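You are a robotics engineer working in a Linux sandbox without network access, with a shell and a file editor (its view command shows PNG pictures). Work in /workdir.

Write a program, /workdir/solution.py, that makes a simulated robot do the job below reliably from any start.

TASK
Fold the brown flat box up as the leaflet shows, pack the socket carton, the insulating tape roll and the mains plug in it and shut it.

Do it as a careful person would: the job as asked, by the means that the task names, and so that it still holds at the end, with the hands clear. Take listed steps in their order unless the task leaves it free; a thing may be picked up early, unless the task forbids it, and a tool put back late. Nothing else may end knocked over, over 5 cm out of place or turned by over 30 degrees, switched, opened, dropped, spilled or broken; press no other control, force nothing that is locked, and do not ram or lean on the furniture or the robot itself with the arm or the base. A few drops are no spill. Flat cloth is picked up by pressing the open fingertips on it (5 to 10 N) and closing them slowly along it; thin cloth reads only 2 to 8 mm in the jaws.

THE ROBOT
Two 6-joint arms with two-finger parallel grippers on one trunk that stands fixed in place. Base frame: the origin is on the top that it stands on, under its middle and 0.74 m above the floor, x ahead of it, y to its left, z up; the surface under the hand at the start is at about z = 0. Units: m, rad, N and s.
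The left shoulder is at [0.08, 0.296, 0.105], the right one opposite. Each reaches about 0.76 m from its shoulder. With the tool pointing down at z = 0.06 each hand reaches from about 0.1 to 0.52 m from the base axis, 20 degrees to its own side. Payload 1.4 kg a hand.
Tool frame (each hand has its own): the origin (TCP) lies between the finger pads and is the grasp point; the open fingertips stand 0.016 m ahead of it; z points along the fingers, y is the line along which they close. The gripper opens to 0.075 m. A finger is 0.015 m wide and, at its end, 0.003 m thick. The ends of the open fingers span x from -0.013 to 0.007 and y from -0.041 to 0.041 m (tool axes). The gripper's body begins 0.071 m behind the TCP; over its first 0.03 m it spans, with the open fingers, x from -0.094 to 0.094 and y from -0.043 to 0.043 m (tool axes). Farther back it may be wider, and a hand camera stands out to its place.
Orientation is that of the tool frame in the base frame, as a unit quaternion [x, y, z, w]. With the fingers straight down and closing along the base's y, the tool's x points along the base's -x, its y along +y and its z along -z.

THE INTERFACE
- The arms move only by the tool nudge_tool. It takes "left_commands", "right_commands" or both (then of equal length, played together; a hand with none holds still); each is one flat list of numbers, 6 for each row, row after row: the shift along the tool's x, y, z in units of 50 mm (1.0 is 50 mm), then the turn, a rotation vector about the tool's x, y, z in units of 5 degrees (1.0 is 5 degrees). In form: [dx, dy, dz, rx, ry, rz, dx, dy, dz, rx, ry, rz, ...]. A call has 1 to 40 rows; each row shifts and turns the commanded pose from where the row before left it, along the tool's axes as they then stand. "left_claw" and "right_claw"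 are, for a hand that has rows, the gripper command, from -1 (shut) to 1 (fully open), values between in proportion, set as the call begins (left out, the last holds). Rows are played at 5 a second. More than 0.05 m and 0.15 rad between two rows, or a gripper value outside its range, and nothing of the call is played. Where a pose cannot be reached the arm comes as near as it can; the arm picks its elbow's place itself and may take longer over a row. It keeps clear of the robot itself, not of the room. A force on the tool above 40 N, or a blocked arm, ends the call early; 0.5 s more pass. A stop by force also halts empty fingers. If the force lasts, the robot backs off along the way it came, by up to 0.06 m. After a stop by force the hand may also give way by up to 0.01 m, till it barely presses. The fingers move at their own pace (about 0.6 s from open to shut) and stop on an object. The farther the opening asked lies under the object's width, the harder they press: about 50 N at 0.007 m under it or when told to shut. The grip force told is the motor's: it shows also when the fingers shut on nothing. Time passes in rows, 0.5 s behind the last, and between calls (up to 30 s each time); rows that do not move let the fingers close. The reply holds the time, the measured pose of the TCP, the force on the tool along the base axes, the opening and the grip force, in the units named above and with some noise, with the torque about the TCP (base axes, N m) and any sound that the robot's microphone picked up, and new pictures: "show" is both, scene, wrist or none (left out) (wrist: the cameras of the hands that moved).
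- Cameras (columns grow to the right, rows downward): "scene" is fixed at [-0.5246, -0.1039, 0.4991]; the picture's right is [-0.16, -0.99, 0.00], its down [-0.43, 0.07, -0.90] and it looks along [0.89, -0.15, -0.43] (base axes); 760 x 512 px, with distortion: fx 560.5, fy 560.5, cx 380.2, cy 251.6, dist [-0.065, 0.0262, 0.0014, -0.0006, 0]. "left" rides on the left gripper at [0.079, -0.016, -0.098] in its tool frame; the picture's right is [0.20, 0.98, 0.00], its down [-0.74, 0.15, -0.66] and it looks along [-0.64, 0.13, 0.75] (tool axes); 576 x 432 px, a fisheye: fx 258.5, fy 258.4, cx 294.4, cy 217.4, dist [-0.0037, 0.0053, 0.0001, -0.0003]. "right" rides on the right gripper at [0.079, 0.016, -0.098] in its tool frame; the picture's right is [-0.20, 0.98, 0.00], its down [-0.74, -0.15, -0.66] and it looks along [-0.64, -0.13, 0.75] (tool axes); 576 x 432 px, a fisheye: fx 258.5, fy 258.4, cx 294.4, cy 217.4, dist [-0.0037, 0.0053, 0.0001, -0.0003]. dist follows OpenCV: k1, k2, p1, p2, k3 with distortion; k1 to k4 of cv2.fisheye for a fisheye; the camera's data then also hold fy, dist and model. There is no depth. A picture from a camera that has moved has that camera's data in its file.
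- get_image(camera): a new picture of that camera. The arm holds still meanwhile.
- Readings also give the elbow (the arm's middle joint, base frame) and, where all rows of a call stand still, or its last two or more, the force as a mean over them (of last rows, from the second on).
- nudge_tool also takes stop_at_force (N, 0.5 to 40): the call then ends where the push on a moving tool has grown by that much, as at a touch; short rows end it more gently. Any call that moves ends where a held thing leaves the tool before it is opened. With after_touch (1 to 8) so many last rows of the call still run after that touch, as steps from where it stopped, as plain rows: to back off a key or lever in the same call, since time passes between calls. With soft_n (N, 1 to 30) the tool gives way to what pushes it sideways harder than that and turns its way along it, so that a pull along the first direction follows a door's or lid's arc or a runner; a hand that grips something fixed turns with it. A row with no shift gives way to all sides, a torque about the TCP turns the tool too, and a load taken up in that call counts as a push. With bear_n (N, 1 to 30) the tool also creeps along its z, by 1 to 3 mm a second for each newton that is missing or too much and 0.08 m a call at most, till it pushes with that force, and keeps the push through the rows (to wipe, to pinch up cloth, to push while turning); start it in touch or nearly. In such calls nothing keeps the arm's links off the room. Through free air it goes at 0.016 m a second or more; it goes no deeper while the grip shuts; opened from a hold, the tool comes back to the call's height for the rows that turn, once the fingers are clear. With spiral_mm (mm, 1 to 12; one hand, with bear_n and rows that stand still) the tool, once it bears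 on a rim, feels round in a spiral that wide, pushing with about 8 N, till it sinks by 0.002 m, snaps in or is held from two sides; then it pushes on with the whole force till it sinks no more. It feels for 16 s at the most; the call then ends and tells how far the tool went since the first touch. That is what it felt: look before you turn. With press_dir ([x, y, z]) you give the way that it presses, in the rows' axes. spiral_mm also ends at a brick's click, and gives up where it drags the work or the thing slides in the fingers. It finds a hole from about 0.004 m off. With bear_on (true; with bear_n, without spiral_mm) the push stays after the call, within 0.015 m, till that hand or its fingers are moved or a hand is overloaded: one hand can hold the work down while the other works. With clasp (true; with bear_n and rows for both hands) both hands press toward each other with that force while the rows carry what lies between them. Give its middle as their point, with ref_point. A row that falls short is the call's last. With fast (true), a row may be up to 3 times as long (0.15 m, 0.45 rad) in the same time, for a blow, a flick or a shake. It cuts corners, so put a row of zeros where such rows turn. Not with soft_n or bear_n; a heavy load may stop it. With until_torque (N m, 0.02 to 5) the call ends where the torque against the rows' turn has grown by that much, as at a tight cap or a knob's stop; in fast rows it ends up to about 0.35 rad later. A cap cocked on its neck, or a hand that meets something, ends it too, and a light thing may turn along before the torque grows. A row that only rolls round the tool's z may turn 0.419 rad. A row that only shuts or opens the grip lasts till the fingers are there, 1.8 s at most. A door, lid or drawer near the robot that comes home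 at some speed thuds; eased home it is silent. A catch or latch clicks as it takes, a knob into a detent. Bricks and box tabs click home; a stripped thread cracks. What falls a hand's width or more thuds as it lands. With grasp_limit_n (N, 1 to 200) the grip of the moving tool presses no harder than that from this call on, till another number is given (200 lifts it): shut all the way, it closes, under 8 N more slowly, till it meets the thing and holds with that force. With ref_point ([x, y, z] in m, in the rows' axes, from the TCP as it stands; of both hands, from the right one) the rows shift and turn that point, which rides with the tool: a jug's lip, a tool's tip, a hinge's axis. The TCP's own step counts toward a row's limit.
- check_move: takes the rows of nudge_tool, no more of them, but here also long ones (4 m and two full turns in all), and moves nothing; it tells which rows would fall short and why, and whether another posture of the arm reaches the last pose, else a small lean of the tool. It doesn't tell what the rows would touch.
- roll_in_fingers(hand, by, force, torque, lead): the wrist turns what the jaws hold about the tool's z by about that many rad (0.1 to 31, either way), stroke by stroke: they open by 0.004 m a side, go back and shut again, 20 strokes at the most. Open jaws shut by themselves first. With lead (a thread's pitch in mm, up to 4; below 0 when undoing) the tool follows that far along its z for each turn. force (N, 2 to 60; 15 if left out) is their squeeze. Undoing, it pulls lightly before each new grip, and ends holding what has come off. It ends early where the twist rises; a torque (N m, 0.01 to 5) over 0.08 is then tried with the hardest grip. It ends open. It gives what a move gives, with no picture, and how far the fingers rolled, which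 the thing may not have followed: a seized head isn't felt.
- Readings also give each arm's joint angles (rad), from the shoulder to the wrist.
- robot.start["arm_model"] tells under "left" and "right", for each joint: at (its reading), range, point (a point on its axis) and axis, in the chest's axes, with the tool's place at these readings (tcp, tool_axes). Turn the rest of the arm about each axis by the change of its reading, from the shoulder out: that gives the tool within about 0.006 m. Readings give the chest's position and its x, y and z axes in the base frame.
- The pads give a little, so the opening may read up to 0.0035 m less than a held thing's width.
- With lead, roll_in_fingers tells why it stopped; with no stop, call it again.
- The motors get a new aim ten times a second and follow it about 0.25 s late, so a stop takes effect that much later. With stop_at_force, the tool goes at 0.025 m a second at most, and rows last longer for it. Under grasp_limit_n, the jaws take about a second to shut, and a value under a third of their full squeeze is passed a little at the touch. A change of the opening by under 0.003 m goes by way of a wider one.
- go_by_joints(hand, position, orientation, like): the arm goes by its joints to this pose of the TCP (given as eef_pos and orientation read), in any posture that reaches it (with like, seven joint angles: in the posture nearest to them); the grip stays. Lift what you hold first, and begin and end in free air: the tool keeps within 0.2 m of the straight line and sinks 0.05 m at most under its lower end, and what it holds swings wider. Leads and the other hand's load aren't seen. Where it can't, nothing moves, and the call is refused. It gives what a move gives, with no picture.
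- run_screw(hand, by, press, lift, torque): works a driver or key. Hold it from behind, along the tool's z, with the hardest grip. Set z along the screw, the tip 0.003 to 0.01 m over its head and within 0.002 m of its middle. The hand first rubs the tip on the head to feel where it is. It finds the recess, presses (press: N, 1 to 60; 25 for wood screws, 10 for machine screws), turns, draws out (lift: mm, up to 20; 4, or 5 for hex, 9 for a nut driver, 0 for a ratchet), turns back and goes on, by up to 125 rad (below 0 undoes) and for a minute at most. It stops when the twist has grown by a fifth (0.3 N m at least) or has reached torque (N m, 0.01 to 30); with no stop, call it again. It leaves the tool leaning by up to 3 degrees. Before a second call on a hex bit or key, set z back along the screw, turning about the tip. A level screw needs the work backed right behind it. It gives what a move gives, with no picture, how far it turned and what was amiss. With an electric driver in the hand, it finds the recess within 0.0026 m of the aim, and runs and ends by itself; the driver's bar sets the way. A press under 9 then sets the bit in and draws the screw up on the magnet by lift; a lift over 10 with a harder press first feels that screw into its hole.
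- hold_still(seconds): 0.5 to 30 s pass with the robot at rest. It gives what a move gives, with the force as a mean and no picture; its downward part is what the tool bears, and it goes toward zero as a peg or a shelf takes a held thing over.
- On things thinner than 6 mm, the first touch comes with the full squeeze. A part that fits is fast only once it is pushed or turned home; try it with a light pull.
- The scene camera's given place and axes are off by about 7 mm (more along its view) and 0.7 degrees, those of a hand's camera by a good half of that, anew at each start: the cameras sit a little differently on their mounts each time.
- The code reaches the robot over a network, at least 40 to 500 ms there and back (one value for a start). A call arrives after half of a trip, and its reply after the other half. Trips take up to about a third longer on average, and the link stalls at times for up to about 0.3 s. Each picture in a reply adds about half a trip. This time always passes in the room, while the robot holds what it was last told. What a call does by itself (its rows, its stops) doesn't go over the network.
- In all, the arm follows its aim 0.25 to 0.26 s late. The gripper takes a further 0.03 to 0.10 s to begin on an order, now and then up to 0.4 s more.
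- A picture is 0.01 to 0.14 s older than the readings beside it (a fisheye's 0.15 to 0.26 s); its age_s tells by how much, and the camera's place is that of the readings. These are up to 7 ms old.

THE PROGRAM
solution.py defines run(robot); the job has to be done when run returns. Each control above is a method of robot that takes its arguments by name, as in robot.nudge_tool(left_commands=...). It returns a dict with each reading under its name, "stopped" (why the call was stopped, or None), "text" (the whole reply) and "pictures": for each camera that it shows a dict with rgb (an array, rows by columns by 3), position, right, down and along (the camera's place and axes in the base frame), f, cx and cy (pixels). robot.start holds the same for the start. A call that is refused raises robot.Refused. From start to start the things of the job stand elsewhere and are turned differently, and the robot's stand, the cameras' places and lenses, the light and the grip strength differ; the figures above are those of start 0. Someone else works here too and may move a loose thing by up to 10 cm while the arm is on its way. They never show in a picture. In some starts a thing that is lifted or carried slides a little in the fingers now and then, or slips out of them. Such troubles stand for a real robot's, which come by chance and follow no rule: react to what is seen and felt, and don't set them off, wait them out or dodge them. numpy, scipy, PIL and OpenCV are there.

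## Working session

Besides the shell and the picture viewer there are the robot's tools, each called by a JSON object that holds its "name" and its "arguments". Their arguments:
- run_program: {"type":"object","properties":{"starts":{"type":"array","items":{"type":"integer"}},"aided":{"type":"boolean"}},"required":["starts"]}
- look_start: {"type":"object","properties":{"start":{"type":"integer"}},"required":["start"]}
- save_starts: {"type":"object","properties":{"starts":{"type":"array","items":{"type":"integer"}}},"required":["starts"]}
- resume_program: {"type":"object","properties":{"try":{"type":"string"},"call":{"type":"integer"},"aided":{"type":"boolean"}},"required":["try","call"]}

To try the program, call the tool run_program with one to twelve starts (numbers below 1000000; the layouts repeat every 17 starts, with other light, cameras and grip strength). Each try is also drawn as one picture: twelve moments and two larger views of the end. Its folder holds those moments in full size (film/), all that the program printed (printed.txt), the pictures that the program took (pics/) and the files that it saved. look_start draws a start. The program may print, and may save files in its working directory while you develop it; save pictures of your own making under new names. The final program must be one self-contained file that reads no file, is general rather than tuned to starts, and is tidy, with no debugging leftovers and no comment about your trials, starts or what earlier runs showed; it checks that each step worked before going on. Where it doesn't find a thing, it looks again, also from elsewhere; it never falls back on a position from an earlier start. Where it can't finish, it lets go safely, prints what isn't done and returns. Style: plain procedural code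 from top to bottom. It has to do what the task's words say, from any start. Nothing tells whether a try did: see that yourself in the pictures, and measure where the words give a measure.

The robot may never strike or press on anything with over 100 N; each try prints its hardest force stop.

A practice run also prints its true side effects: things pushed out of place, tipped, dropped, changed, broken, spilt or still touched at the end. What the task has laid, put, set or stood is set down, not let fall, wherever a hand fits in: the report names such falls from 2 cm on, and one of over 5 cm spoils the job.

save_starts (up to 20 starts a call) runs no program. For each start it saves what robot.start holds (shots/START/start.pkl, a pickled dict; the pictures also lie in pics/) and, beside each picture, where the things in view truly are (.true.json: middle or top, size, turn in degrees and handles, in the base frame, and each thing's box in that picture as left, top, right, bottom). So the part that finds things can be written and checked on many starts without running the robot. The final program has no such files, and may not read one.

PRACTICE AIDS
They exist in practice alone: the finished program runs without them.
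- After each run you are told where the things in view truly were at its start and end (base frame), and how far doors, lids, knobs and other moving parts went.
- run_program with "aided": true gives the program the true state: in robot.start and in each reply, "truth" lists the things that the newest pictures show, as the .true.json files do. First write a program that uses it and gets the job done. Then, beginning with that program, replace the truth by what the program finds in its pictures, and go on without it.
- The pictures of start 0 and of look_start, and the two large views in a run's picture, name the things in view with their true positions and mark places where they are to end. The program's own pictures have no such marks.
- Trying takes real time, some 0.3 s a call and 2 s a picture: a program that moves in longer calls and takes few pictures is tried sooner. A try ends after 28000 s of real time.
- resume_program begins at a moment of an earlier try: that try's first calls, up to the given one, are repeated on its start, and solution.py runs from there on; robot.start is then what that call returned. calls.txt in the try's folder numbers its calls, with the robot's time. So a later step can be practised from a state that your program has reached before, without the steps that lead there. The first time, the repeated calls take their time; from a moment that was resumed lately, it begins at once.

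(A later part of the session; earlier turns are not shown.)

```bash
cd /workdir && cat src/85_job.py src/70_tray.py
```

```text
# ---------------------------------------------------------------- the job

def prepare(attempt):
    """Calibrate on the flat box, clear the space between the arms and slide the box there."""
    views = survey()
    for name in SOLIDS:
        find_item(name, views)
    state["table"] = bare_table(views)
    make_room()
    bring_blank()
    state["table"] |= bare_table(survey())
    return box_is_at(FLAT_PLACE)


STEPS = [
    ("laying the flat box between the arms", prepare),
    ("folding the right side", fold_side, 1),
    ("folding the left side", fold_side, -1),
    ("folding the ears", fold_ears),
    ("turning the box", turn_box),
    ("creasing the front wall", crease_front),
    ("locking the front wall", lock_front),
    ("raising the back wall", raise_lid),
    *((f"folding the {name}", fold_tab, name) for name in TABS),
    ("packing the three things", pack),
    ("shutting the box", shut),
]


def begin(robot):
    state.update(robot=robot, reply=robot.start, adrift=set(HANDS), errors=unpack_errors(np.zeros(42)),
                 clicks=0, casts={}, sightings=[], places=[], items={}, box=dict.fromkeys(PANELS, 0.0))
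    state["command"] = {hand: read_pose(hand) for hand in HANDS}


def let_go():
    """Take all push off, open the fingers and bring each hand back to rest."""
    for hand in HANDS:
        with suppress(state["robot"].Refused):
            move({hand: [true_pose(hand)]})
            set_jaws(hand, min(read_opening(hand) + 18, OPEN))
            rise(hand, height=130)
    for hand in HANDS:
        with suppress(state["robot"].Refused):
            rest(hand)


def do_step(step, arguments):
    """Try a step until its own check passes."""
    for attempt in range(5):
        try:
            if step(*arguments, attempt):
                return True
        except (GiveUp, state["robot"].Refused) as trouble:
            print("Trouble:", trouble)
            let_go()
    return False


def run(robot):
    begin(robot)
    for index, (_, step, *arguments) in enumerate(STEPS):
        if not do_step(step, arguments):
            let_go()
            print("Not done:", "; ".join(text for text, *_ in STEPS[index:]))
            return
    rest(*HANDS)
    print("The box is folded, packed and shut.")
# ---------------------------------------------------------------- sides and ears
# The box lies with its lid toward the robot, so each end of it faces one arm.

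HALF_TURNED_PLACE = (238, -19, 45)
FRONT_PLACE = (280, -38, 0)
HAND_AT = {1: "left", -1: "right"}
EARS = {(1, -1): "right front ear", (1, 1): "right back ear", (-1, -1): "left front ear", (-1, 1): "left back ear"}


def hold_down(hand, point, along, camera_side, force):
    point = np.array(point, float)
    travel({hand: [at_box(hand, point + 70 * Z, along, camera_side)]}, {hand: 0})
    move({hand: [at_box(hand, point + 2 * Z, along, camera_side),
                 at_box(hand, point, along, camera_side, force=-force * Z)]}, 60)


def at_side(end, angle, out, above, force=(0, 0, 0), push=0):
    """The lower fingertip so far out from a side's crease and above its underside."""
    name = END[end] + "side"
    panel = panel_poses({name: angle})[name]
    along = leaning(-end * X, np.interp(angle, [60, 140], [68, 45]))
    return at_box(HAND_AT[end], apply(panel, [end * (91.5 + out), 0, above]), along, Y, 34,
                  force=np.multiply(force, (-end, 1, 1)) + push * panel[:3, 2])


def bend_side(end):
    """From under a side, swing it well past upright; tell whether the fingertip stayed near its edge."""
    hand, extra = HAND_AT[end], 0
    move({hand: [at_side(end, 0, 37, 5)]}, 60)
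    for angle, force in ((30, 1), (55, 3), (80, 4), (110, 4), (148, 7)):
        move({hand: [at_side(end, angle, 35 + extra, -1.5, push=force)]}, 60)
        x, _, z = fingertip(hand, -Z)
        out = np.hypot(end * x - 91.5, z)
        ANG("bend %d out %.1f at %.0f" % (angle, out, heading((end * x - 91.5, z))), hand)
        extra = np.clip(extra + 0.7 * (34 - out), -3, 6)
        if out < 18:
            return False
    return True


def fold_side(end, attempt):
    """Push on a flat side's edge and lift it by friction; then get under it, bend it over and let the crease set."""
    hand, name, push = HAND_AT[end], END[end] + "side", 17 + 2 * attempt
    travel({hand: [at_side(end, 0, 60, 70)]}, {hand: 34})
    hold_down(OTHER[hand], [-15 * end, 0, 4], leaning(end * X, 25), Y, 24 + attempt)
    move({hand: [at_side(end, 0, 56, 6)]})
    if state["box"][name] < 15 or attempt % 2:
        move({hand: [at_side(end, 0, 52, 2.7, (0, 0, -2.5)), at_side(end, 0, 41.5, 2.7, (2, 0, -2)),
                     at_side(end, 0, 45.5, 2.7, (push, 0, -2))]}, 40)
        ANG("push", hand)
        move({hand: [at_side(end, angle, 45.5, 2, force) for angle, force in
                     ((10, (push, 0, 2)), (25, (0.9 * push, 0, 2)), (45, (6, 0, 0)), (60, (3, 0, 0)))]}, 60)
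        ANG("lift", hand)
        move({hand: [at_side(end, 45, 45.5, 2), at_side(end, 30, 58, 2), at_side(end, 0, 52, 6)]}, 60)
    if bend_side(end):
        wait(25)
        move({hand: [at_side(end, angle, 35, -2) for angle in np.linspace(140, 55, 6)]}, 60)
    move({hand: [at_side(end, 35, 65, 0)]}, 60)
    rise(*HANDS)
    state["box"][name] = 84
    look({name: 90})
    return state["box"][name] > 60


def at_ear(end, way, angle, behind, push=0):
    """The fingertips behind an ear; way is -1 for the front ear and 1 for the back ear."""
    panel = panel_poses({EARS[end, way]: angle, END[end] + "side": 90})[EARS[end, way]]
    along = [-end * np.interp(angle, [20, 90, 145], [0.65 - 0.2 * way, 0.45, 0.25]), -way * angle / 400, -1]
    camera_side = [end, -np.interp(angle, [60, 140], [1, 0]) * (way > 0), 0]
    return at_box(HAND_AT[end], apply(panel, [end * 100, way * 100, -behind]), along, camera_side,
                  force=push * panel[:3, 2])


def fold_ear(end, way):
    """Sweep an ear round well past the right angle to which it springs back."""
    hand, start = HAND_AT[end], at_ear(end, way, 0, 20)
    travel({hand: [shift(65 * Z) @ start]}, {hand: 0})
    hold_down(OTHER[hand], [-30 * end, -92 * way, 4], leaning(end * X, 30), -end * X, 18)
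    move({hand: [start] + [at_ear(end, way, angle, 6, 3) for angle in (25, 50, 75, 100, 120, 144)]}, 70)
    wait(8)
    ANG("ear", *HANDS)
    way_back = [at_ear(end, way, angle, 8) for angle in (120, 95, 75)]
    move({hand: way_back + [shift(65 * Z) @ way_back[-1], shift(65 * Z) @ start]})
    rise(OTHER[hand])
    state["box"][EARS[end, way]] = 86


def fold_ears(attempt):
    for ear, name in EARS.items():
        if state["box"][name] < 70:
            fold_ear(*ear)
    look({**dict.fromkeys(EARS.values(), 90), "left side": 12, "right side": 12})
    return all(state["box"][name] >= 70 for name in EARS.values())


def slide_box(hand, grip, goal):
    """Slide the box to a place with a hand that holds it; grip is the hand's pose in the box frame."""
    change = change_of_place(box_place(), np.array(goal))
    path = [on_table(*box_place() + part * change) @ shift(Z) @ grip for part in np.linspace(0, 1, 7)]
    move({hand: path}, 70)
    catch_up({hand: path[-1]})
    frame = true_pose(hand) @ inv(grip)
    state["box"].update(x=frame[0, 3], y=frame[1, 3], yaw=heading(frame[:3, 0]))


def box_is_at(place):
    return np.all(np.abs(change_of_place(box_place(), np.array(place))) < (15, 20, 7))


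def turn_box(attempt):
    """Take the box by an upright side and slide it round till its front faces the right arm."""
    grip = aim([93, -5, 20], leaning(-Y, 25), Y)
    travel({"left": [box_frame() @ shift(55 * Z) @ grip], "right": [rest_pose("right")]}, {"left": 34})
    move({"left": [box_frame() @ grip]})
    if set_jaws("left", 0) > 0.9:
        if state["box"]["yaw"] > 60:
            slide_box("left", grip, HALF_TURNED_PLACE)
        slide_box("left", grip, FRONT_PLACE)
    ANG("slid", "left")
    set_jaws("left", 34)
    rise("left", height=80)
    look()
    return box_is_at(FRONT_PLACE)


# ---------------------------------------------------------------- the front wall
# From here on the front wall faces the right arm and the lid the left arm.

FRONT = ("front wall", "wall top", "inner wall")
ROLL_PLACE = (290, -125, 16)


def hook():
    return state["box"]["wall top"] + state["box"]["inner wall"]


def at_edge(bend, out, above, force=(0, 0, 0), opening=34):
    """The lower right fingertip so far out from the wall top's crease and above the card's underside."""
    point = apply(panel_poses({"wall top": bend})["inner wall"], [-8, -106.5 - out, above])
    return at_box("right", point, leaning(Y, 68), -X, opening, -Y, force)


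def at_inner(angles, force=(0, 0, 0), back=0):
    """The right hand pinching the inner wall from its free edge."""
    panel = box_frame() @ panel_poses(dict(zip(FRONT, angles)))["inner wall"]
    return pressing("right", panel @ aim([-6, -133 - back, 1.5], Y + 0.2 * X, -X), box_frame()[:3, :3] @ force)


def at_floor(y, z, force=0, lean=42, pull=0):
    return at_box("left", [-22, y, z], leaning(-Y, lean), -X, force=(0, pull, -force))


def hold_floor(y, force=22, lean=42):
    move({"left": [at_floor(y, 65, 0, lean), at_floor(y, 6, 0, lean), at_floor(y, 4, force, lean, 0.2 * force)]})


def get_under_edge(push):
    """Lift the flat inner wall's edge by friction, so that it stays a little up, and slip a finger under it."""
    for _ in range(2):
        move({"right": [at_edge(0, 60, 6)]})
        move({"right": [at_edge(0, 56, 2.7, (0, 0, -2.5)), at_edge(0, 45, 2.7, (0, 2, -2)),
                        at_edge(0, 49.5, 2.7, (0, push - 1, -2))]}, 40)
        ANG("push", *HANDS)
        if (inv(at_edge(0, 49.5, 2.7)) @ true_pose("right"))[2, 3] > 12:
            break
        move({"right": [at_edge(bend, 49.5, 2, force) for bend, force in
                        ((9, (0, push, 2)), (26, (0, push, 2.5)), (50, (0, 10, 0)))]}, 60)
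        ANG("lift", "right")
        move({"right": [at_edge(24, 49.5, 2), at_edge(12, 62, 2)]}, 60)
    else:
        move({"right": [at_edge(0, 59, 4), at_edge(0, 45, 2.5), at_edge(0, 30, 3.5)]}, 60)
    move({"right": [at_edge(25, 28, -2)]}, 60)
    ANG("under", "right")


def bend_hook():
    """Bend the three creases one after the other; the side toward which the hand pulls decides which one gives."""
    move({"right": [at_inner((0, *bends), (0, -5, -15)) for bends in ((32, 10), (32, 10), (28, 44))]}, 60)
    ANG("72", *HANDS)
    move({"right": [at_inner((0, 24, 26))]})
    rise("left")
    slide_box("right", inv(box_frame()) @ at_inner((0, 24, 26)), ROLL_PLACE)
    ANG("slid", "right")
    hold_floor(160)
    for bends, push, down in (((34, 32), 11, 2), ((52, 38), 11, 2), ((75, 38), 10, 4), ((97, 38), 10, 6)):
        move({"right": [at_inner((0, *bends), (0, push, -down))] * 2, "left": [at_floor(160, 4, 22, pull=4 - 0.6 * push)]}, 60)
        ANG(str(bends), "right")
    wait(5)
    move({"right": [at_inner((0, 56, 26))]}, 60)
    ANG("back", "right")
    rise("left")
    hold_floor(30, 26, 50)
    move({"right": [at_inner((wall, 50, 20), (0, 3 * sin(wall), 3 * cos(wall))) for wall in (20, 41)]}, 60)
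    ANG("41", *HANDS)
    move({"right": [at_inner((20, 55, 24))]}, 60)
    state["box"].update(zip(FRONT, (18, 55, 24)))


def crease_front(attempt):
    """Pinch the inner wall and bend it over, so that the front wall stays a little up, with a hook at its top."""
    travel({"right": [at_edge(0, 62, 70)], "left": [at_floor(-82, 75, 0, 52)]}, {"right": 34, "left": 0})
    hold_floor(-82, 24 + attempt, 52)
    start = (0, max(hook() - 8, 34), 8)
    if hook() < 28:
        get_under_edge(19 + 2 * attempt)
    else:
        move({"right": [at_inner(start, back=40)]})
    move({"right": [at_inner(start)] * 3}, 60, {"right": 24})
    if set_jaws("right", 0) > 0.9:
        ANG("pinch", "right")
        bend_hook()
    set_jaws("right", 24)
    move({"right": [true_pose("right") @ shift(-45 * Z)]})
    ANG("creased", *HANDS)
    rise(*HANDS, height=100)
    look(dict.fromkeys(FRONT, 50))
    return hook() > 62


def at_wall(out, opening, angle=90, lean=0, push=0, down=0, x=0):
    """The right hand astride the front wall, its outer fingertip at the wall's outside so far from the crease."""
    point = apply(panel_poses({"front wall": angle})["front wall"], [x, -60 - out, 0])
    return at_box("right", point, leaning(Y, lean), -X, max(opening, 10), -Y, (0, push, -down))


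def holds_wall():
    return 6 < read_opening("right") < 11


def outer_fingertip():
    """How far the outer right fingertip is from the front wall's crease, and at which angle."""
    _, y, z = fingertip("right", -Y)
    return np.hypot(y + 60, z), heading((-60 - y, z))


def raise_front():
    """Push the front wall upright with one finger a little under its top; the other comes to stand over the hook."""
    start = max(state["box"]["front wall"] - 16, 7)
    way_in = [at_height(at_wall(84, 68, start, 15), 110), at_wall(52, 68, start, 32) @ shift(-50 * Z)]
    travel({"right": way_in, "left": [at_floor(14, 100)]}, {"right": 68, "left": 0})
    hold_floor(14, 24, 38)
    for _ in range(4):
        sweep = [at_wall(35, 68, angle, 50, 6, -2) for angle in np.linspace(start + 16, 90, 4)]
        move({"right": [at_wall(52, 68, start, 45), at_wall(39 - start / 10, 68, start, 50)] + sweep}, 60)
        out, angle = outer_fingertip()
        ANG("90 %.0f %.0f" % (out, angle), "right")
        if 30 < out < 39 and angle > 83:
            break
        start = np.clip(angle - 54, 7, 36)
        move({"right": [at_wall(out + 3, 68, angle - 25, 50), at_wall(57, 68, start + 8, 48)]}, 60)
    for opening in (58, 48, 38):
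        lag = np.clip(35 - outer_fingertip()[0], -8, 6)
        move({"right": [at_wall(35 + lag, opening, 90, 50, 5, -1)] * 2}, 60, {"right": opening})
    ANG("close", "right")


def roll_front():
    """Roll the inner wall down over the ears with the inner finger and squeeze the double wall flat."""
    move({"right": [at_wall(33, 38, 90, 30, 5, 4), at_wall(27, 38, 90, 16, 5, 13)]}, 60)
    ANG("8", "right")
    move({"right": [at_wall(25, 30, 90, 7, 3, 12), at_wall(17, 30, 90, 0, 1, 6)]}, 40, {"right": 30})
    ANG("0", "right")
    for down in (8, 15, 22):
        if 7 < true_pose("right")[2, 3] < 43:
            move({"right": [at_wall(8, 30, push=1, down=down)] * 3}, 40)
            ANG("down", "right")
    if true_pose("right")[2, 3] > 30 or read_opening("right") > 37:
        return False
    for opening in (22, 15, 0, 0, 20, 0, 0):
        if not holds_wall():
            move({"right": [at_wall(6, opening, down=opening / 6)] * 4}, 40, {"right": opening})
            ANG("roll" + FINE(), "right")
    return holds_wall()


def stroke_wall(squeeze):
    """Squeeze the tabs over their slots; then let the fingers slip down the double wall, to drag the tabs in."""
    set_jaws("right", 13)
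    move({"right": [at_wall(25, 0)]}, 60)
    set_jaws("right", 0)
    ANG("soft" + FINE(), "right")
    move({"right": [at_wall(25, 0, down=24)] * 2}, 60)
    set_jaws("right", 0, grasp_limit_n=squeeze)
    move({"right": [at_wall(17, 0, down=30)] * 3}, 40)
    ANG("milk" + FINE(), "right")
    move({"right": [true_pose("right")]}, 60)
    set_jaws("right", 0, grasp_limit_n=200)


def press_wall():
    """Let go of the double wall and press on the inner edge of its top."""
    above = at_height(shift(2 * box_frame()[:3, 1]) @ true_pose("right"), 58)
    set_jaws("right", 16)
    rise("right", height=62)
    if set_jaws("right", 2) > 4:
        return
    move({"right": [above]})
    catch_up({"right": above}, 1.5)
    top = at_height(goal_pose("right"), 49)
    move({"right": [pressing("right", top, -force * Z) for force in (0, 6)]}, 40)
    if true_pose("right")[2, 3] > 42:
        move({"right": [pressing("right", top, -force * Z) for force in (15, 28, 28)]}, 40)
    ANG("press" + FINE(), "right")
    rise("right", height=62)


def lock_front(attempt):
    """Roll the front wall over the ears and press it home. Two clicks tell that its tabs are in."""
    if state["box"]["front wall"] < 78:
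        state["clicks"] = 0
    raise_front()
    if roll_front():
        for squeeze in (18, 13, 22):
            if state["clicks"] < 2:
                stroke_wall(squeeze)
        if state["clicks"] < 2:
            press_wall()
    locked = state["clicks"] >= 2
    move({"right": [true_pose("right")] * 4}, jaws={"right": 26 if locked else 60})
    rise("right", height=105)
    rise("left", height=100)
    state["box"].update(zip(FRONT, (90, 82, 97) if locked else (60, 70, 50)))
    look(None if locked else dict.fromkeys(FRONT, 60))
    return locked
```

```bash
cd /workdir && cat src/10_geometry.py src/20_arms.py src/30_cameras.py
```

```text
"""Fold a flat mailer box, pack three things in it and shut it.

Lengths are in millimetres and angles in degrees, except joint angles (radians).
A pose is a 4 x 4 matrix. The pose of a hand has its origin between the fingertips.
"""
from contextlib import suppress
from itertools import product

import cv2
import numpy as np
from numpy.linalg import inv, norm
from scipy.optimize import least_squares
from scipy.spatial.transform import Rotation

X, Y, Z = np.eye(3)


class GiveUp(Exception):
    """A step could not be done."""


# ---------------------------------------------------------------- geometry

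def cos(deg):
    return np.cos(np.radians(deg))


def sin(deg):
    return np.sin(np.radians(deg))


def wrap(deg):
    return (deg + 180) % 360 - 180


def heading(v):
    return np.degrees(np.arctan2(v[1], v[0]))


def unit(v):
    v = np.asarray(v, float)
    return v / (norm(v, axis=-1, keepdims=True) + 1e-12)


def shift(v):
    pose = np.eye(4)
    pose[:3, 3] = v
    return pose


def turn(axis, deg, about=(0, 0, 0)):
    x, y, z = axis
    cross = np.array([[0, -z, y], [z, 0, -x], [-y, x, 0]])
    pose = np.eye(4)
    pose[:3, :3] += sin(deg) * cross + (1 - cos(deg)) * cross @ cross
    pose[:3, 3] = about - pose[:3, :3] @ about
    return pose


def on_table(x, y, yaw):
    return shift([x, y, 0]) @ turn(Z, yaw)


def apply(pose, points):
    return np.asarray(points, float) @ pose[:3, :3].T + pose[:3, 3]


def from_vector(v):
    """The pose of a shift and a rotation vector."""
    return shift(v[:3]) @ turn(unit(v[3:]), norm(v[3:]))


def to_vector(pose):
    return np.r_[pose[:3, 3], np.degrees(Rotation.from_matrix(pose[:3, :3]).as_rotvec())]


def leaning(toward, deg):
    """The direction of fingers that point down and, by so many degrees, toward somewhere."""
    return sin(deg) * unit(toward) - cos(deg) * Z


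def at_height(pose, z):
    return shift((z - pose[2, 3]) * Z) @ pose


def aim(point, along, camera_side):
    """The pose at a point with z along the fingers and x toward the hand camera's side."""
    z = unit(along)
    y = unit(np.cross(z, camera_side))
    pose = shift(point)
    pose[:3, :3] = np.c_[np.cross(y, z), y, z]
    return pose


# ---------------------------------------------------------------- the arms

HANDS = ("left", "right")
SIGN = {"left": 1, "right": -1}
OTHER = {"left": "right", "right": "left"}
SHOULDER = {hand: np.array([60.0, 300 * SIGN[hand], 105]) for hand in HANDS}
UPPER_ARM, FOREARM, WRIST, HAND_LENGTH, CRANK, TIP = 264, 252.2, 74, 182.3, 44, 16
ELBOW_KINK = 0.2401
JOINT_LOW = np.array([-2.583, -1.535, 0.035, -1.535, 0.035, -2.059])
JOINT_HIGH = np.array([2.583, 2.059, 3.054, 1.535, 3.106, 2.059])
JOINT_STIFFNESS = np.array([80e3, 80e3, 80e3, 40e3, 10e3, 10e3])
HAND_CORNERS = [(x, y, z) for x, z in ((0, 0), (7, -75), (-95, -75), (-75, -190), (100, -120)) for y in (-42, 0, 42)]
BASE_GAPS = {(0, 0, 0): 93, (84, 0, -120): 62, (-90, 0, -80): 124, (-44, 0, -182): 112, (0, 0, -140): 102}
OPEN = 75

state = {}


def forward(hand, q):
    """The hand's pose at these joint angles, and a point on and the axis of each joint."""
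    m = -SIGN[hand]
    a = np.degrees(q)
    base = shift(SHOULDER[hand]) @ turn(Z, m * a[0])
    shoulder = base @ shift(20 * X) @ turn(Y, a[1])
    elbow = shoulder @ shift(UPPER_ARM * Z) @ turn(Y, np.degrees(q[2] - ELBOW_KINK))
    wrist = elbow @ shift(FOREARM * Z) @ turn(Y, np.degrees(q[3] + ELBOW_KINK))
    palm = wrist @ shift(WRIST * Z) @ turn(X, m * (a[4] - 90)) @ turn(Z, m * a[5])
    points = np.array([link[:3, 3] for link in (base, shoulder, elbow, wrist, palm, palm)])
    axes = np.array([m * Z, base[:3, 1], base[:3, 1], base[:3, 1], m * wrist[:3, 0], m * palm[:3, 2]])
    return palm @ shift([CRANK, 0, HAND_LENGTH]), points, axes


def inverse(hand, pose):
    """The joint angles for a pose, and how far they keep from their limits."""
    m = -SIGN[hand]
    palm = apply(pose, [-CRANK, 0, -HAND_LENGTH]) - SHOULDER[hand]
    local = turn(Z, -heading(palm)) @ pose
    pitch = np.arctan2(local[0, 2], local[2, 2]) % (2 * np.pi)
    side = -np.arcsin(np.clip(local[1, 2], -1, 1))
    roll = np.arctan2(local[1, 0], local[1, 1])
    out, up = norm(palm[:2]) - 20 - WRIST * np.sin(pitch), palm[2] - WRIST * np.cos(pitch)
    stretch = (out**2 + up**2 - UPPER_ARM**2 - FOREARM**2) / (2 * UPPER_ARM * FOREARM)
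    bend = np.arccos(np.clip(stretch, -1, 1))
    lift = np.arctan2(out, up) - np.arctan2(FOREARM * np.sin(bend), UPPER_ARM + FOREARM * np.cos(bend))
    q = np.array([m * np.radians(heading(palm)), lift, bend + ELBOW_KINK,
                  pitch - lift - bend - ELBOW_KINK, np.pi / 2 + m * side, m * roll])
    return q, min(np.min(q - JOINT_LOW), np.min(JOINT_HIGH - q), 0.97 - stretch)


def ask(control, **arguments):
    """Use one of the robot's controls; keep its readings and count the clicks that it heard."""
    reply = getattr(state["robot"], control)(**arguments)
    state["reply"] = {**state["reply"], **reply}
    state["clicks"] += str(reply.get("heard")).count("click")
    return reply


def read_pose(hand):
    pose = shift(1000 * np.array(state["reply"][hand + "_eef_pos"]))
    pose[:3, :3] = Rotation.from_quat(state["reply"][hand + "_orientation"]).as_matrix()
    return pose @ shift(TIP * Z)


def read_opening(hand):
    return 1000 * state["reply"][hand + "_opening"]


def base_error(hand, errors):
    return shift(SHOULDER[hand]) @ from_vector(errors[hand]["base"]) @ shift(-SHOULDER[hand])


def calibrated(hand, q, errors):
    """Where the hand truly is when the motors read these joint angles."""
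    return base_error(hand, errors) @ forward(hand, q + errors[hand]["joints"])[0]


def command_for(hand, pose):
    """What the motors must be told for the hand to be truly at this pose."""
    q = inverse(hand, inv(base_error(hand, state["errors"])) @ pose)[0]
    return forward(hand, q - state["errors"][hand]["joints"])[0]


def true_pose(hand):
    return calibrated(hand, inverse(hand, read_pose(hand))[0], state["errors"])


def goal_pose(hand):
    return calibrated(hand, inverse(hand, state["command"][hand])[0], state["errors"])


def pressing(hand, pose, force):
    """The pose to command so that the soft arm, stopped at this pose, pushes with this force."""
    q = inverse(hand, pose)[0]
    _, points, axes = forward(hand, q)
    return forward(hand, q + np.cross(axes, pose[:3, 3] - points) @ force / JOINT_STIFFNESS)[0]


def rows_along(hand, path):
    """The rows that lead through these true poses, and the command at which they end."""
    rows, command = [], state["command"][hand]
    for pose in path:
        before, command = command, command_for(hand, pose)
        step = shift(TIP * Z) @ inv(before) @ command @ shift(-TIP * Z)
        rows += (to_vector(step) / [50, 50, 50, 5, 5, 5]).tolist()
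    return rows, command


def play(paths, jaws=None, **options):
    """Send true poses, one for each row; tell whether all of them were played."""
    for first in range(0, max(map(len, paths.values())), 40):
        order, commands = dict(options), dict(state["command"])
        for hand, path in paths.items():
            order[hand + "_commands"], commands[hand] = rows_along(hand, path[first:first + 40])
            if jaws and hand in jaws and first == 0:
                order[hand + "_claw"] = float(2 * jaws[hand] / OPEN - 1)
        reply = ask("nudge_tool", **order)
        state["command"] = commands
        fell_short = any("out of reach" in key for key in reply)
        halted = [hand for hand in HANDS if reply["stopped"] or (fell_short and hand in paths)]
        for hand in halted:
            state["command"][hand] = read_pose(hand)
            state["adrift"].add(hand)
        if halted:
            return False
    return True


def straight(hand, start, end, part):
    return start @ from_vector(part * to_vector(inv(start) @ end))


def swung(hand, start, end, part):
    """Between two poses by the joints, with the height changing evenly and without swinging out far ahead."""
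    pose = forward(hand, (1 - part) * inverse(hand, start)[0] + part * inverse(hand, end)[0])[0]
    x, y, z = (1 - part) * start[:3, 3] + part * end[:3, 3]
    straightness = np.clip((pose[0, 3] - 300) / 100, 0, 1)
    return at_height(shift(straightness * ((max(x, 300), y, z) - pose[:3, 3])) @ pose, z)


def move(goals, speed=100, jaws=None, between=straight):
    """Take each hand through its list of poses, at about this speed in mm/s."""
    paths = {hand: [goal_pose(hand)] for hand in goals}
    for k in range(max(map(len, goals.values()))):
        legs = {hand: (paths[hand][-1], poses[min(k, len(poses) - 1)]) for hand, poses in goals.items()}
        rows = 1
        for hand, leg in legs.items():
            marks = [between(hand, *leg, part) for part in np.linspace(0, 1, 21)]
            steps = 20 * np.array([to_vector(inv(a) @ b) for a, b in zip(marks, marks[1:])])
            rows = max(rows, norm(steps[:, :3], axis=1).max() * 5 / speed, norm(steps[:, 3:], axis=1).max() / 7)
        rows = int(np.ceil(rows))
        for hand, leg in legs.items():
            paths[hand] += [between(hand, *leg, (i + 1) / rows) for i in range(rows)]
    return play({hand: path[1:] for hand, path in paths.items()}, jaws)


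def travel(goals, jaws=None):
    """Take hands through free air. After a stop, tie the command to a known pose again."""
    move(goals, 190, jaws, swung)
    for hand in sorted(state["adrift"] & set(goals)):
        command = command_for(hand, goals[hand][-1])
        try:
            reply = ask("go_by_joints", hand=hand, position=(apply(command, -TIP * Z) / 1000).tolist(),
                        orientation=Rotation.from_matrix(command[:3, :3]).as_quat().tolist(),
                        like=np.insert(inverse(hand, command)[0], 2, 0).tolist())
        except state["robot"].Refused as refusal:
            DEBUG("   refused", refusal)
            continue
        state["command"][hand] = read_pose(hand) if reply["stopped"] else command
        if not reply["stopped"]:
            state["adrift"].remove(hand)
        wait(0.6)
    return not state["adrift"] & set(goals)


def withdraw(poses):
    """Take hands to poses in free air, and only there shut their fingers."""
    travel({hand: [pose] * 3 for hand, pose in poses.items()})
    if max(map(read_opening, poses)) > 1:
        move({hand: [pose] * 2 for hand, pose in poses.items()}, jaws=dict.fromkeys(poses, 0))


def catch_up(goals, slack=3):
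    """Add to the command what the soft arms still lag behind these poses along the table."""
    for _ in range(2):
        lags = {hand: (pose - true_pose(hand))[:3, 3] * (1, 1, 0) for hand, pose in goals.items()}
        if slack < max(map(norm, lags.values())) < 40:
            move({hand: [shift(lag) @ goal_pose(hand)] * 2 for hand, lag in lags.items()}, 60)


def rise(*hands, height=70):
    """Take the push off, then lift the hands straight up."""
    move({hand: [true_pose(hand), at_height(true_pose(hand), max(height, true_pose(hand)[2, 3]))] for hand in hands})


def set_jaws(hand, opening, **options):
    play({hand: [goal_pose(hand)] * 4}, {hand: opening}, **options)
    return read_opening(hand)


def wait(seconds):
    ask("hold_still", seconds=seconds)


def base_gap(hand, pose):
    """How much room the hand has to spare round the base of its own arm."""
    return np.min(norm((apply(pose, list(BASE_GAPS)) - SHOULDER[hand])[:, :2], axis=1) - list(BASE_GAPS.values()))


def reachable(hand, pose, spare=20):
    """Whether the joints allow the pose and the arm keeps clear of its own base and the pole."""
    corners = apply(pose, HAND_CORNERS)[:, :2]
    arm = np.linspace(SHOULDER[hand], apply(pose, [-CRANK, 0, -HAND_LENGTH]), 12)[:, :2]
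    gaps = base_gap(hand, pose) - spare, norm(corners, axis=1).min() - 65, norm(arm, axis=1).min() - 80
    return min(gaps) > 0 and inverse(hand, pose)[1] > 0.03 and inverse(hand, command_for(hand, pose))[1] > 0.03


def allowed(hand, poses, fault="fall short"):
    """Whether the robot's own check lets the hand swing through these poses without this fault."""
    legs = zip([goal_pose(hand)] + poses, poses)
    rows, _ = rows_along(hand, [swung(hand, *leg, part) for leg in legs for part in (0.25, 0.5, 0.75, 1)])
    with suppress(state["robot"].Refused):
        return fault not in ask("check_move", **{hand + "_commands": rows})["text"]
    return False


# ---------------------------------------------------------------- the cameras

CAMERAS = ("scene", *HANDS)
GREEN_TINT, CARD_TINT = np.log([(0.73, 1, 0.79), (1.17, 1, 0.71)])
CELL = 5
PLAN = np.dstack([*np.mgrid[-300:900:CELL, -800:800:CELL], np.zeros((1200 // CELL, 1600 // CELL))])


def without_cast(name, rgb):
    """The picture less its camera's colour cast, which is judged roughly by the green and then finely by the card."""
    tints, casts = np.log((rgb + 1) / (rgb[..., 1:2] + 1))[rgb[..., 1] > 50], state["casts"].setdefault(name, [])
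    rough = np.median(tints[tints[:, 0] < max(-0.05, np.quantile(tints[:, 0], 0.1))], axis=0) - GREEN_TINT
    card = tints[np.all(np.abs(tints - rough - CARD_TINT) < (0.15, 1, 0.1), axis=1)]
    if len(card) > 3000 and len(casts) < 15:
        casts.append(np.median(card, axis=0) - CARD_TINT)
    return np.float32(np.minimum(rgb * np.exp(-np.median(casts or [rough], axis=0)), 255))


def make_view(name, picture):
    """A picture with its lens, the camera's place as told and a map of its colours."""
    told = shift(1000 * np.array(picture["position"]))
    axes = np.c_[picture["right"], picture["down"], picture["along"]]
    told[:3, :3] = Rotation.from_matrix(axes).as_matrix()
    rgb = without_cast(name, cv2.GaussianBlur(picture["rgb"].astype(np.float32), (0, 0), 0.7))
    view = {"name": name, "rgb": rgb, "told": told, "fisheye": picture.get("model") == "fisheye",
            "focal": np.array([picture["f"], picture.get("fy", picture["f"])]),
            "centre": np.array([picture["cx"], picture["cy"]]),
            "dist": np.array(picture.get("dist", np.zeros(5)), float)}
    if name in HANDS:
        view["joints"] = inverse(name, read_pose(name))[0]
        view["told"] = inv(read_pose(name)) @ told
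    view["pose"] = camera_pose(view, state["errors"])
    return {**view, **card_maps(rgb)}


def card_maps(rgb):
    """For each pixel: 1 for card and -1 for green, and the slope of the brightness on the card."""
    card = is_card(rgb).astype(np.float32)
    light = np.log(rgb[..., 0] + 15)
    slope = np.dstack([*np.gradient(light)[::-1], cv2.dilate(card, np.ones((3, 3)))])
    return {"card": card - is_green(rgb), "slope": slope}


def camera_pose(view, errors):
    name = view["name"]
    pose = view["told"] @ from_vector(errors[name]["mount"])
    return calibrated(name, view["joints"], errors) @ pose if name in HANDS else pose


def take_view(name):
    return make_view(name, ask("get_image", camera=name)["pictures"][name])


def project(view, points):
    local = apply(inv(view["pose"]), points)
    k = view["dist"]
    if view["fisheye"]:
        angle = np.arctan2(norm(local[..., :2], axis=-1, keepdims=True), local[..., 2:])
        flat = unit(local[..., :2]) * angle * np.polyval([k[3], k[2], k[1], k[0], 1], angle**2)
    else:
        flat = local[..., :2] / np.maximum(local[..., 2:], 1)
        r2 = np.minimum(np.sum(flat**2, axis=-1, keepdims=True), 2)
        skew = np.array([k[3], k[2]])
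        flat = flat * (np.polyval([k[4], k[1], k[0], 1], r2) + 2 * (np.clip(flat, -2, 2) @ skew)[..., None]) + r2 * skew
    return flat * view["focal"] + view["centre"]


def sample(image, pixels):
    pixels = np.clip(pixels, -9, 9999).astype(np.float32)
    return cv2.remap(image, pixels[..., 0], pixels[..., 1], cv2.INTER_LINEAR)


def plan_pixels(view, height):
    """Where each cell of the table's plan, raised to this height, lies in the picture."""
    return project(view, PLAN + height * Z)


def steepness(view):
    return unit(view["pose"][:3, 3] - PLAN)[..., 2]


def cell_of(point):
    return tuple(np.round((point[:2] - PLAN[0, 0, :2]) / CELL).astype(int))


def redness(rgb):
    return (rgb[..., 0] - rgb[..., 1]) / (rgb[..., 0] + rgb[..., 1] + 10)


def blueness(rgb):
    return (rgb[..., 2] - rgb[..., 1]) / (rgb[..., 2] + rgb[..., 1] + 10)


def is_card(rgb):
    return (redness(rgb) > 0.03) & (rgb[..., 2] > 0.35 * rgb[..., 1]) & (rgb[..., 2] < 0.88 * rgb[..., 1])


def is_green(rgb):
    return (redness(rgb) < -0.08) & (rgb[..., 1] > rgb[..., 2])


def is_plain_green(rgb):
    """Smooth green, as the table has it and the tiled floor has not."""
    light = np.log(cv2.blur(rgb[..., 0], (3, 3)) + 15)
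    rough = cv2.morphologyEx(light, cv2.MORPH_GRADIENT, np.ones((3, 3))) > 0.07
    plain = is_green(rgb) & (redness(rgb) > -0.27) & (blueness(rgb) > -0.21) & ~rough
    return cv2.morphologyEx(plain.astype(np.uint8), cv2.MORPH_OPEN, np.ones((9, 9)))
```

```bash
cd /workdir && cat src/60_items.py src/65_carry.py
```

```text
# ---------------------------------------------------------------- seeing the three things

def rounded(length, width, radius, heights, x=0, y=0):
    """The corners of an upright prism whose outline is an oblong with round corners."""
    return np.array([(x + np.sign(cos(a)) * (length / 2 - radius) + radius * cos(a),
                      y + np.sign(sin(a)) * (width / 2 - radius) + radius * sin(a), z)
                     for a in range(5, 360, 10) for z in heights])


CARTON, TAPE, PLUG = "socket carton", "tape roll", "mains plug"
SOLIDS = {
    CARTON: [rounded(56, 34, 1, (0, 26))],
    TAPE: [rounded(57, 57, 28.5, (0, 17))],
    PLUG: [rounded(32, 36, 6, (1, 19))] + [rounded(19, 4.5, 1, (8, 12), 25, y) for y in (-9.5, 9.5)],
}
HOLES = {TAPE: [rounded(41, 41, 20.5, (17,))]}


def has_colour(name, rgb):
    red, blue = redness(rgb), blueness(rgb)
    if name == CARTON:
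        return (blue > 0.09) & (red < -0.1)
    if name == PLUG:
        return (blue < -0.34) & (red > -0.04) & (red < -0.35 * blue)
    return (red < -0.27) & (blue < -0.14) & (blue > 0.95 * red)


def mean_in_ring(plan, inner, outer):
    reach = outer // CELL
    distance = CELL * np.hypot(*np.mgrid[-reach:reach + 1, -reach:reach + 1])
    ring = ((distance >= inner) & (distance <= outer)).astype(np.float32)
    return cv2.filter2D(plan.astype(np.float32), -1, ring / ring.sum())


def spot_item(name, view):
    """How much each cell of the plan looks like this thing lying on the table or on card."""
    pixels = plan_pixels(view, SOLIDS[name][0][:, 2].max() - 2)
    colour = sample(has_colour(name, view["rgb"]).astype(np.float32), pixels)
    ground = sample(is_plain_green(view["rgb"]) | (view["card"] > 0), pixels)
    if name == TAPE:
        likeness = mean_in_ring(colour, 20, 28) - mean_in_ring(colour, 0, 14)
    else:
        likeness = mean_in_ring(colour, 0, 17) if name == PLUG else 2 * mean_in_ring(colour, 0, 28)
    likeness -= 2 * mean_in_ring(colour, 50, 70)
    return likeness * np.minimum(2.5 * mean_in_ring(ground, 45, 65), 1) * (steepness(view) > 0.33)


def fit_item(name, view, near):
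    """The x, y and yaw at which the thing's outline best covers its colours."""
    rgb = view["rgb"]
    own = has_colour(name, rgb)
    if name == CARTON:
        own |= (blueness(rgb) > -0.06) & (rgb[..., 1] > 110) | (blueness(rgb) > 0.02) & (redness(rgb) < -0.06)
    evidence = np.where(own, 1, -np.abs(view["card"]) / 2).astype(np.float32)

    def score(place):
        mask = np.zeros(own.shape, np.uint8)
        for value, parts in ((1, SOLIDS[name]), (0, HOLES.get(name, []))):
            for part in parts:
                pixels = np.round(8 * project(view, apply(on_table(*place), part))).astype(np.int32)
                cv2.fillConvexPoly(mask, cv2.convexHull(pixels), value, shift=3)
        return cv2.mean(evidence, mask)[0] * cv2.countNonZero(mask)

    def climb(place):
        best = score(place)
        for step in (8, 4, 2, 1, 0.5):
            for change in np.tile(np.r_[np.eye(3), -np.eye(3)] * [step, step, 2 * step], (2, 1)):
                while score(place + change) > best:
                    place = place + change
                    best = score(place)
        return place

    yaws = {CARTON: range(0, 180, 45), TAPE: [0], PLUG: range(0, 360, 30)}[name]
    return max((climb(np.r_[near[:2], yaw]) for yaw in yaws), key=score)


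def bare_table(views):
    """The cells of the plan that are table: smooth green patches, as dark as between the arms or round a thing."""
    between_arms = (np.abs(PLAN[..., 0] - 200) < 150) & (np.abs(PLAN[..., 1]) < 300)
    round_things = np.any([norm(PLAN[..., :2] - place[:2], axis=2) < 50 for place in state["items"].values()], axis=0)
    votes = np.zeros(PLAN.shape[:2])
    for view in views:
        pixels, plain, light = plan_pixels(view, 0), is_plain_green(view["rgb"]), view["rgb"][..., 1]
        count, patches = cv2.connectedComponents(plain, connectivity=4)
        under = sample(np.float32(patches), np.round(pixels)).astype(int)
        if np.any(under[between_arms]):
            dark = light < 1.15 * np.median(sample(light, pixels)[between_arms & (under > 0)])
            is_table = np.bincount(patches.ravel(), dark.ravel()) > 0.3 * np.bincount(patches.ravel())
            is_table |= np.bincount(under[round_things], minlength=count) > 50
            vote = np.where(is_table[patches] & (plain > 0), 1, -0.4 * is_green(view["rgb"]))
            votes += sample(vote, pixels) * np.maximum(steepness(view) - 0.2, 0)**2
    return cv2.blur(np.sign(votes), (5, 5)) > 0


# ---------------------------------------------------------------- carrying the three things

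GRIPS = {CARTON: [(0, 34), (180, 34), (90, 56), (270, 56)],
         PLUG: [(0, 36), (180, 36), (25, 60), (-25, 60), (155, 60), (205, 60), (90, 72), (270, 72)],
         TAPE: [(angle, 57) for angle in range(0, 360, 20)]}
LEANS = (0, 12, -12, 24, -24, 34, 44)
HOVER = 70


def see_item(name, views):
    """Note where the pictures show a thing; tell whether they do."""
    likeness = np.array([spot_item(name, view) for view in views])
    total = cv2.blur(np.sum(np.clip(likeness - 0.2, 0, 0.4), axis=0), (3, 3))
    row, column = np.unravel_index(total.argmax(), total.shape)
    if total.max() < 0.06:
        DEBUG("  unseen", name, round(likeness.max(), 2))
        return False
    state["items"][name] = fit_item(name, views[likeness[:, row, column].argmax()], PLAN[row, column])
    ITEM(name, likeness[:, row, column].max())
    return True


def find_item(name, views=None):
    rest(*HANDS)
    if not see_item(name, views or [take_view(camera) for camera in CAMERAS]) and not see_item(name, look_around()):
        raise GiveUp(f"the {name} is not to be seen")


def grip_pose(name, point, side, lean):
    """The hand round a thing that stands at this point, with the hand camera toward the heading side."""
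    toward = np.array([cos(side), sin(side), 0])
    along, middle = leaning(-toward, lean), SOLIDS[name][0][:, 2].mean()
    return aim(point + middle * Z + along * (middle - 4 - 7 * sin(abs(lean))) / cos(lean), along, toward)


def clears_rim(pose):
    """Whether the fingers' edges stay inside the rim of the box."""
    tips, roots = apply(inv(box_frame()) @ pose, [[[7, 0, 0], [-6, 0, 0]], [[7, 0, -52], [-50, 0, -52]]])
    at_rim = tips + (roots - tips) * (47 - tips[:, 2:]) / (roots - tips)[:, 2:]
    return np.all(np.abs(at_rim[:, :2]) < (82, 45))


def leans_out(pose):
    """Whether the wrist stands far out beyond the fingertips, where a wall may be."""
    tip, wrist = norm(apply(pose, [[0, 0, 0], [-CRANK, 0, -230]])[:, :2] - (150, 0), axis=1)
    return wrist > max(tip + 55, 380)


def outside_box(points):
    """How far points are outside the box's floor; less than 0 inside it."""
    return np.max(np.abs(apply(inv(box_frame()), points)[..., :2]) - (91, 61), axis=-1)


def grip_cost(name, hand, pose, width):
    """How awkward a pose is: for the arm, and for the open fingers among the other things and the box's walls."""
    tips = apply(pose, np.outer((1, -1), (width / 2 + 14) * Y))
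    gaps = [norm(tips[:, :2] - place[:2], axis=1).min() - 34 for other, place in state["items"].items() if other != name]
    gaps += [np.min(np.sign(outside_box(pose[:3, 3])) * outside_box(tips)) - 4, (base_gap(hand, pose) - 25) / 3]
    sticks_out = max(np.abs(apply(pose, HAND_CORNERS)[:, 1]).max() - 410, 0)
    strain = 6 * abs(inverse(hand, pose)[0][5]) + norm(pose[:3, 3] - SHOULDER[hand]) / 30
    return strain + sticks_out / 3 - 4 * min(*gaps, 0)


def can_serve(hand, pose):
    return SIGN[hand] * pose[1, 3] > -135 and all(reachable(hand, shift(z * Z) @ pose, 0) for z in (0, HOVER))


def plan_carry(name, goals):
    """For the first goal (x, y, z, yaw) that can be served: the hand, its two poses and the width gripped."""
    x, y, yaw = state["items"][name]
    middle, picks = np.array([x, y, 3.0 * (outside_box([x, y, 0]) < 0)]), []
    for hand, lean, (angle, width) in product(HANDS, LEANS, GRIPS[name]):
        outward = (middle - SHOULDER[hand]) * (1, 1, 0)
        pick = grip_pose(name, middle + unit(outward) * np.clip(102 - norm(outward), 0, 14), yaw + angle, lean)
        if can_serve(hand, pick):
            picks.append((abs(lean) + width + grip_cost(name, hand, pick, width), hand, pick, lean, angle, width))
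    for *point, goal_yaw in goals:
        plans = []
        for (cost, hand, pick, lean, angle, width), flip in product(picks, (0, 180)):
            put = grip_pose(name, np.array(point), goal_yaw + flip + angle * (name != TAPE), lean)
            if (clears_rim(put) if point[2] else not leans_out(put)) and can_serve(hand, put):
                plans.append((cost + grip_cost(name, hand, put, 0), hand, pick, put, width))
        for _, hand, pick, put, width in sorted(plans, key=lambda plan: plan[0])[:30]:
            if allowed(hand, [shift(z * Z) @ pose for pose in (pick, put) for z in (HOVER, -3, 36)]):
                return hand, pick, put, width
    raise GiveUp(f"no hand can carry the {name}")


def take_item(name, hand, pick, width):
    """Look at a thing from above and, if it is still there, grip it; tell whether the hand holds it."""
    expected = state["items"][name]
    travel({hand: [shift(HOVER * Z) @ pick] * 4, OTHER[hand]: [rest_pose(OTHER[hand], 310, 0)]}, {hand: OPEN})
    if not see_item(name, [take_view(hand)]):
        return False
    *moved, twist = state["items"][name] - expected
    twist = 0 if name == TAPE else wrap(2 * twist) / 2
    if norm(moved) > 22 or abs(twist) > 15:
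        return False
    pick = shift([*moved, 0]) @ turn(Z, twist, (*expected[:2], 0)) @ pick
    move({hand: [shift(35 * Z) @ pick, pick]}, 80, {hand: min(width + 30, OPEN)})
    DEBUG("carry", name, hand, pick[:3, 3], pick[:3, 2], width, "off", (true_pose(hand) - pick)[:3, 3])
    return true_pose(hand)[2, 3] < pick[2, 3] + 8 and 15 < set_jaws(hand, 0) < 62


def set_down(hand, put, clearance):
    """Take what the hand holds low over the table, at last with this clearance, and lower it till it stands."""
    pick = true_pose(hand)
    near = swung(hand, pick, put, max(1 - 170 / norm(put[:3, 3] - pick[:3, 3]), 0))
    low, high = pick[2, 3] + 36, pick[2, 3] + clearance
    going = move({hand: [at_height(pick, low), at_height(near, low), at_height(near, high)]}, 130, between=swung)
    sag = np.clip(high - true_pose(hand)[2, 3], 0, 10)
    DEBUG("  held", read_opening(hand), "sag", sag)
    if going and move({hand: [at_height(pose, high + sag) for pose in (near, put)]}, 130, between=swung):
        catch_up({hand: put})
        move({hand: [at_height(goal_pose(hand), put[2, 3] + z) for z in (8, -2, -2)]}, 60)
        ANG("put", hand)
    elif read_opening(hand) > 15:
        travel({hand: [at_height(pick, true_pose(hand)[2, 3])]})
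        move({hand: [pick]}, 60)


def carry(name, goals, clearance=36):
    """One try at setting a thing down at a goal. Afterwards its place is known anew."""
    rest(*HANDS)
    hand, pick, put, width = plan_carry(name, goals)
    if take_item(name, hand, pick, width):
        set_down(hand, put, clearance)
    set_jaws(hand, min(read_opening(hand) + 9, OPEN))
    rise(hand, height=HOVER + 5)
    set_jaws(hand, OPEN)
    if not see_item(name, [take_view(hand)]):
        find_item(name)


# ---------------------------------------------------------------- making room

FLAT_PLACE = np.array([250.0, 0, 90])
PARKING = [(x, side * y, 0, side * 140) for y in (338, 430, 530) for x in (238, 322) for side in (1, -1)]
HANDOVER = [(x, y, 0, 0) for y in (0, 60, -60, 120, -120) for x in (220, 300)]


def change_of_place(start, goal):
    return np.r_[goal[:2] - start[:2], wrap(goal[2] - start[2])]


def gap_to_blank(point, parts):
    """How far a point keeps from the blank at these parts of its way to the work place."""
    frames = [on_table(*box_place() + part * change_of_place(box_place(), FLAT_PLACE)) for part in parts]
    outlines = [np.float32(apply(frame, OUTLINE)[:, :2]) for frame in frames]
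    return -max(cv2.pointPolygonTest(outline, (float(point[0]), float(point[1])), True) for outline in outlines)


def in_the_way(point, margin):
    return abs(point[1]) < 285 + margin or gap_to_blank(point, np.linspace(0, 1, 20)) < margin


def free_spots(name, spots, margin):
    """Those of the spots that are bare table, this far from the box, and clear of the three things."""
    bare = mean_in_ring(state["table"], 0, 18) > 0.95
    return [spot for spot in spots if bare[cell_of(spot)] and gap_to_blank(spot, [0]) > margin and
            all(norm(spot[:2] - place[:2]) > (40 if other == name else 82) for other, place in state["items"].items())]


def make_room():
    """Set aside the things that lie where the box will be folded, or on its way there."""
    for _ in range(14):
        names = [name for name, place in state["items"].items() if in_the_way(place, 40)]
        if not names:
            return rest(*HANDS)
        name = max(names, key=lambda name: abs(state["items"][name][1]))
        spots = sorted(PARKING, key=lambda spot: abs(spot[1] - state["items"][name][1]))
        carry(name, free_spots(name, [spot for spot in spots if not in_the_way(spot, 50)] + HANDOVER, 45))
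    raise GiveUp("the things could not be set aside")


def drag_stroke(hand, frames):
    """Poses of a fingertip that comes down on the hand's own side of the blank and rides on it through these frames."""
    strokes = []
    for ahead, lean, camera_side in product((0, 50, 100), (25, 38, 12, 0), (-X, SIGN[hand] * Y - X)):
        spot = frames[3][:3, :3].T @ [ahead, 80 * SIGN[hand], 4]
        path = [aim(apply(frame, spot), leaning(-SIGN[hand] * Y, lean), camera_side) for frame in frames]
        if all(reachable(hand, pose) for pose in path):
            drag = [pressing(hand, b, 7 * unit((b - a)[:3, 3]) - 9 * Z) for a, b in zip(path[:1] + path, path)]
            strokes.append([shift(z * Z) @ path[0] for z in (45, 3)] + drag)
    if not strokes:
        raise GiveUp("the hands do not reach the flat box")
    return next((stroke for stroke in strokes if allowed(hand, stroke, "robot's body")), strokes[0])


def stroke_length(change):
    return norm(change * (1, 1, 1.4))


def drag_blank(place, creep):
    """One stroke that slides the blank toward the work place, longer by what fingertips creep on card."""
    change = change_of_place(place, FLAT_PLACE)
    change *= 1.12 + creep / stroke_length(change)
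    change /= max(1, abs(change[2]) / 55, norm(change[:2]) / 220)
    frames = [on_table(*place + part * change) for part in np.linspace(0, 1, 7)]
    strokes = {hand: drag_stroke(hand, frames) for hand in HANDS}
    if travel({hand: stroke[:1] for hand, stroke in strokes.items()}, dict.fromkeys(HANDS, 0)):
        move({hand: stroke[1:] for hand, stroke in strokes.items()}, 70)
    DEBUG("drag", change, creep)
    rise(*HANDS)


def bring_blank():
    place, creep = box_place(), 6
    for _ in range(12):
        wanted = change_of_place(place, FLAT_PLACE)
        if np.all(np.abs(wanted) < (11, 16, 5)):
            return
        drag_blank(place, creep)
        place, _ = look_for_blank()
        missing = (change_of_place(place, FLAT_PLACE) * (1, 1, 2)) @ wanted / stroke_length(wanted)
        creep = np.clip(creep + np.clip(missing / 2, -5, 5), 0, 30)
    raise GiveUp("the flat box could not be slid between the arms")
```

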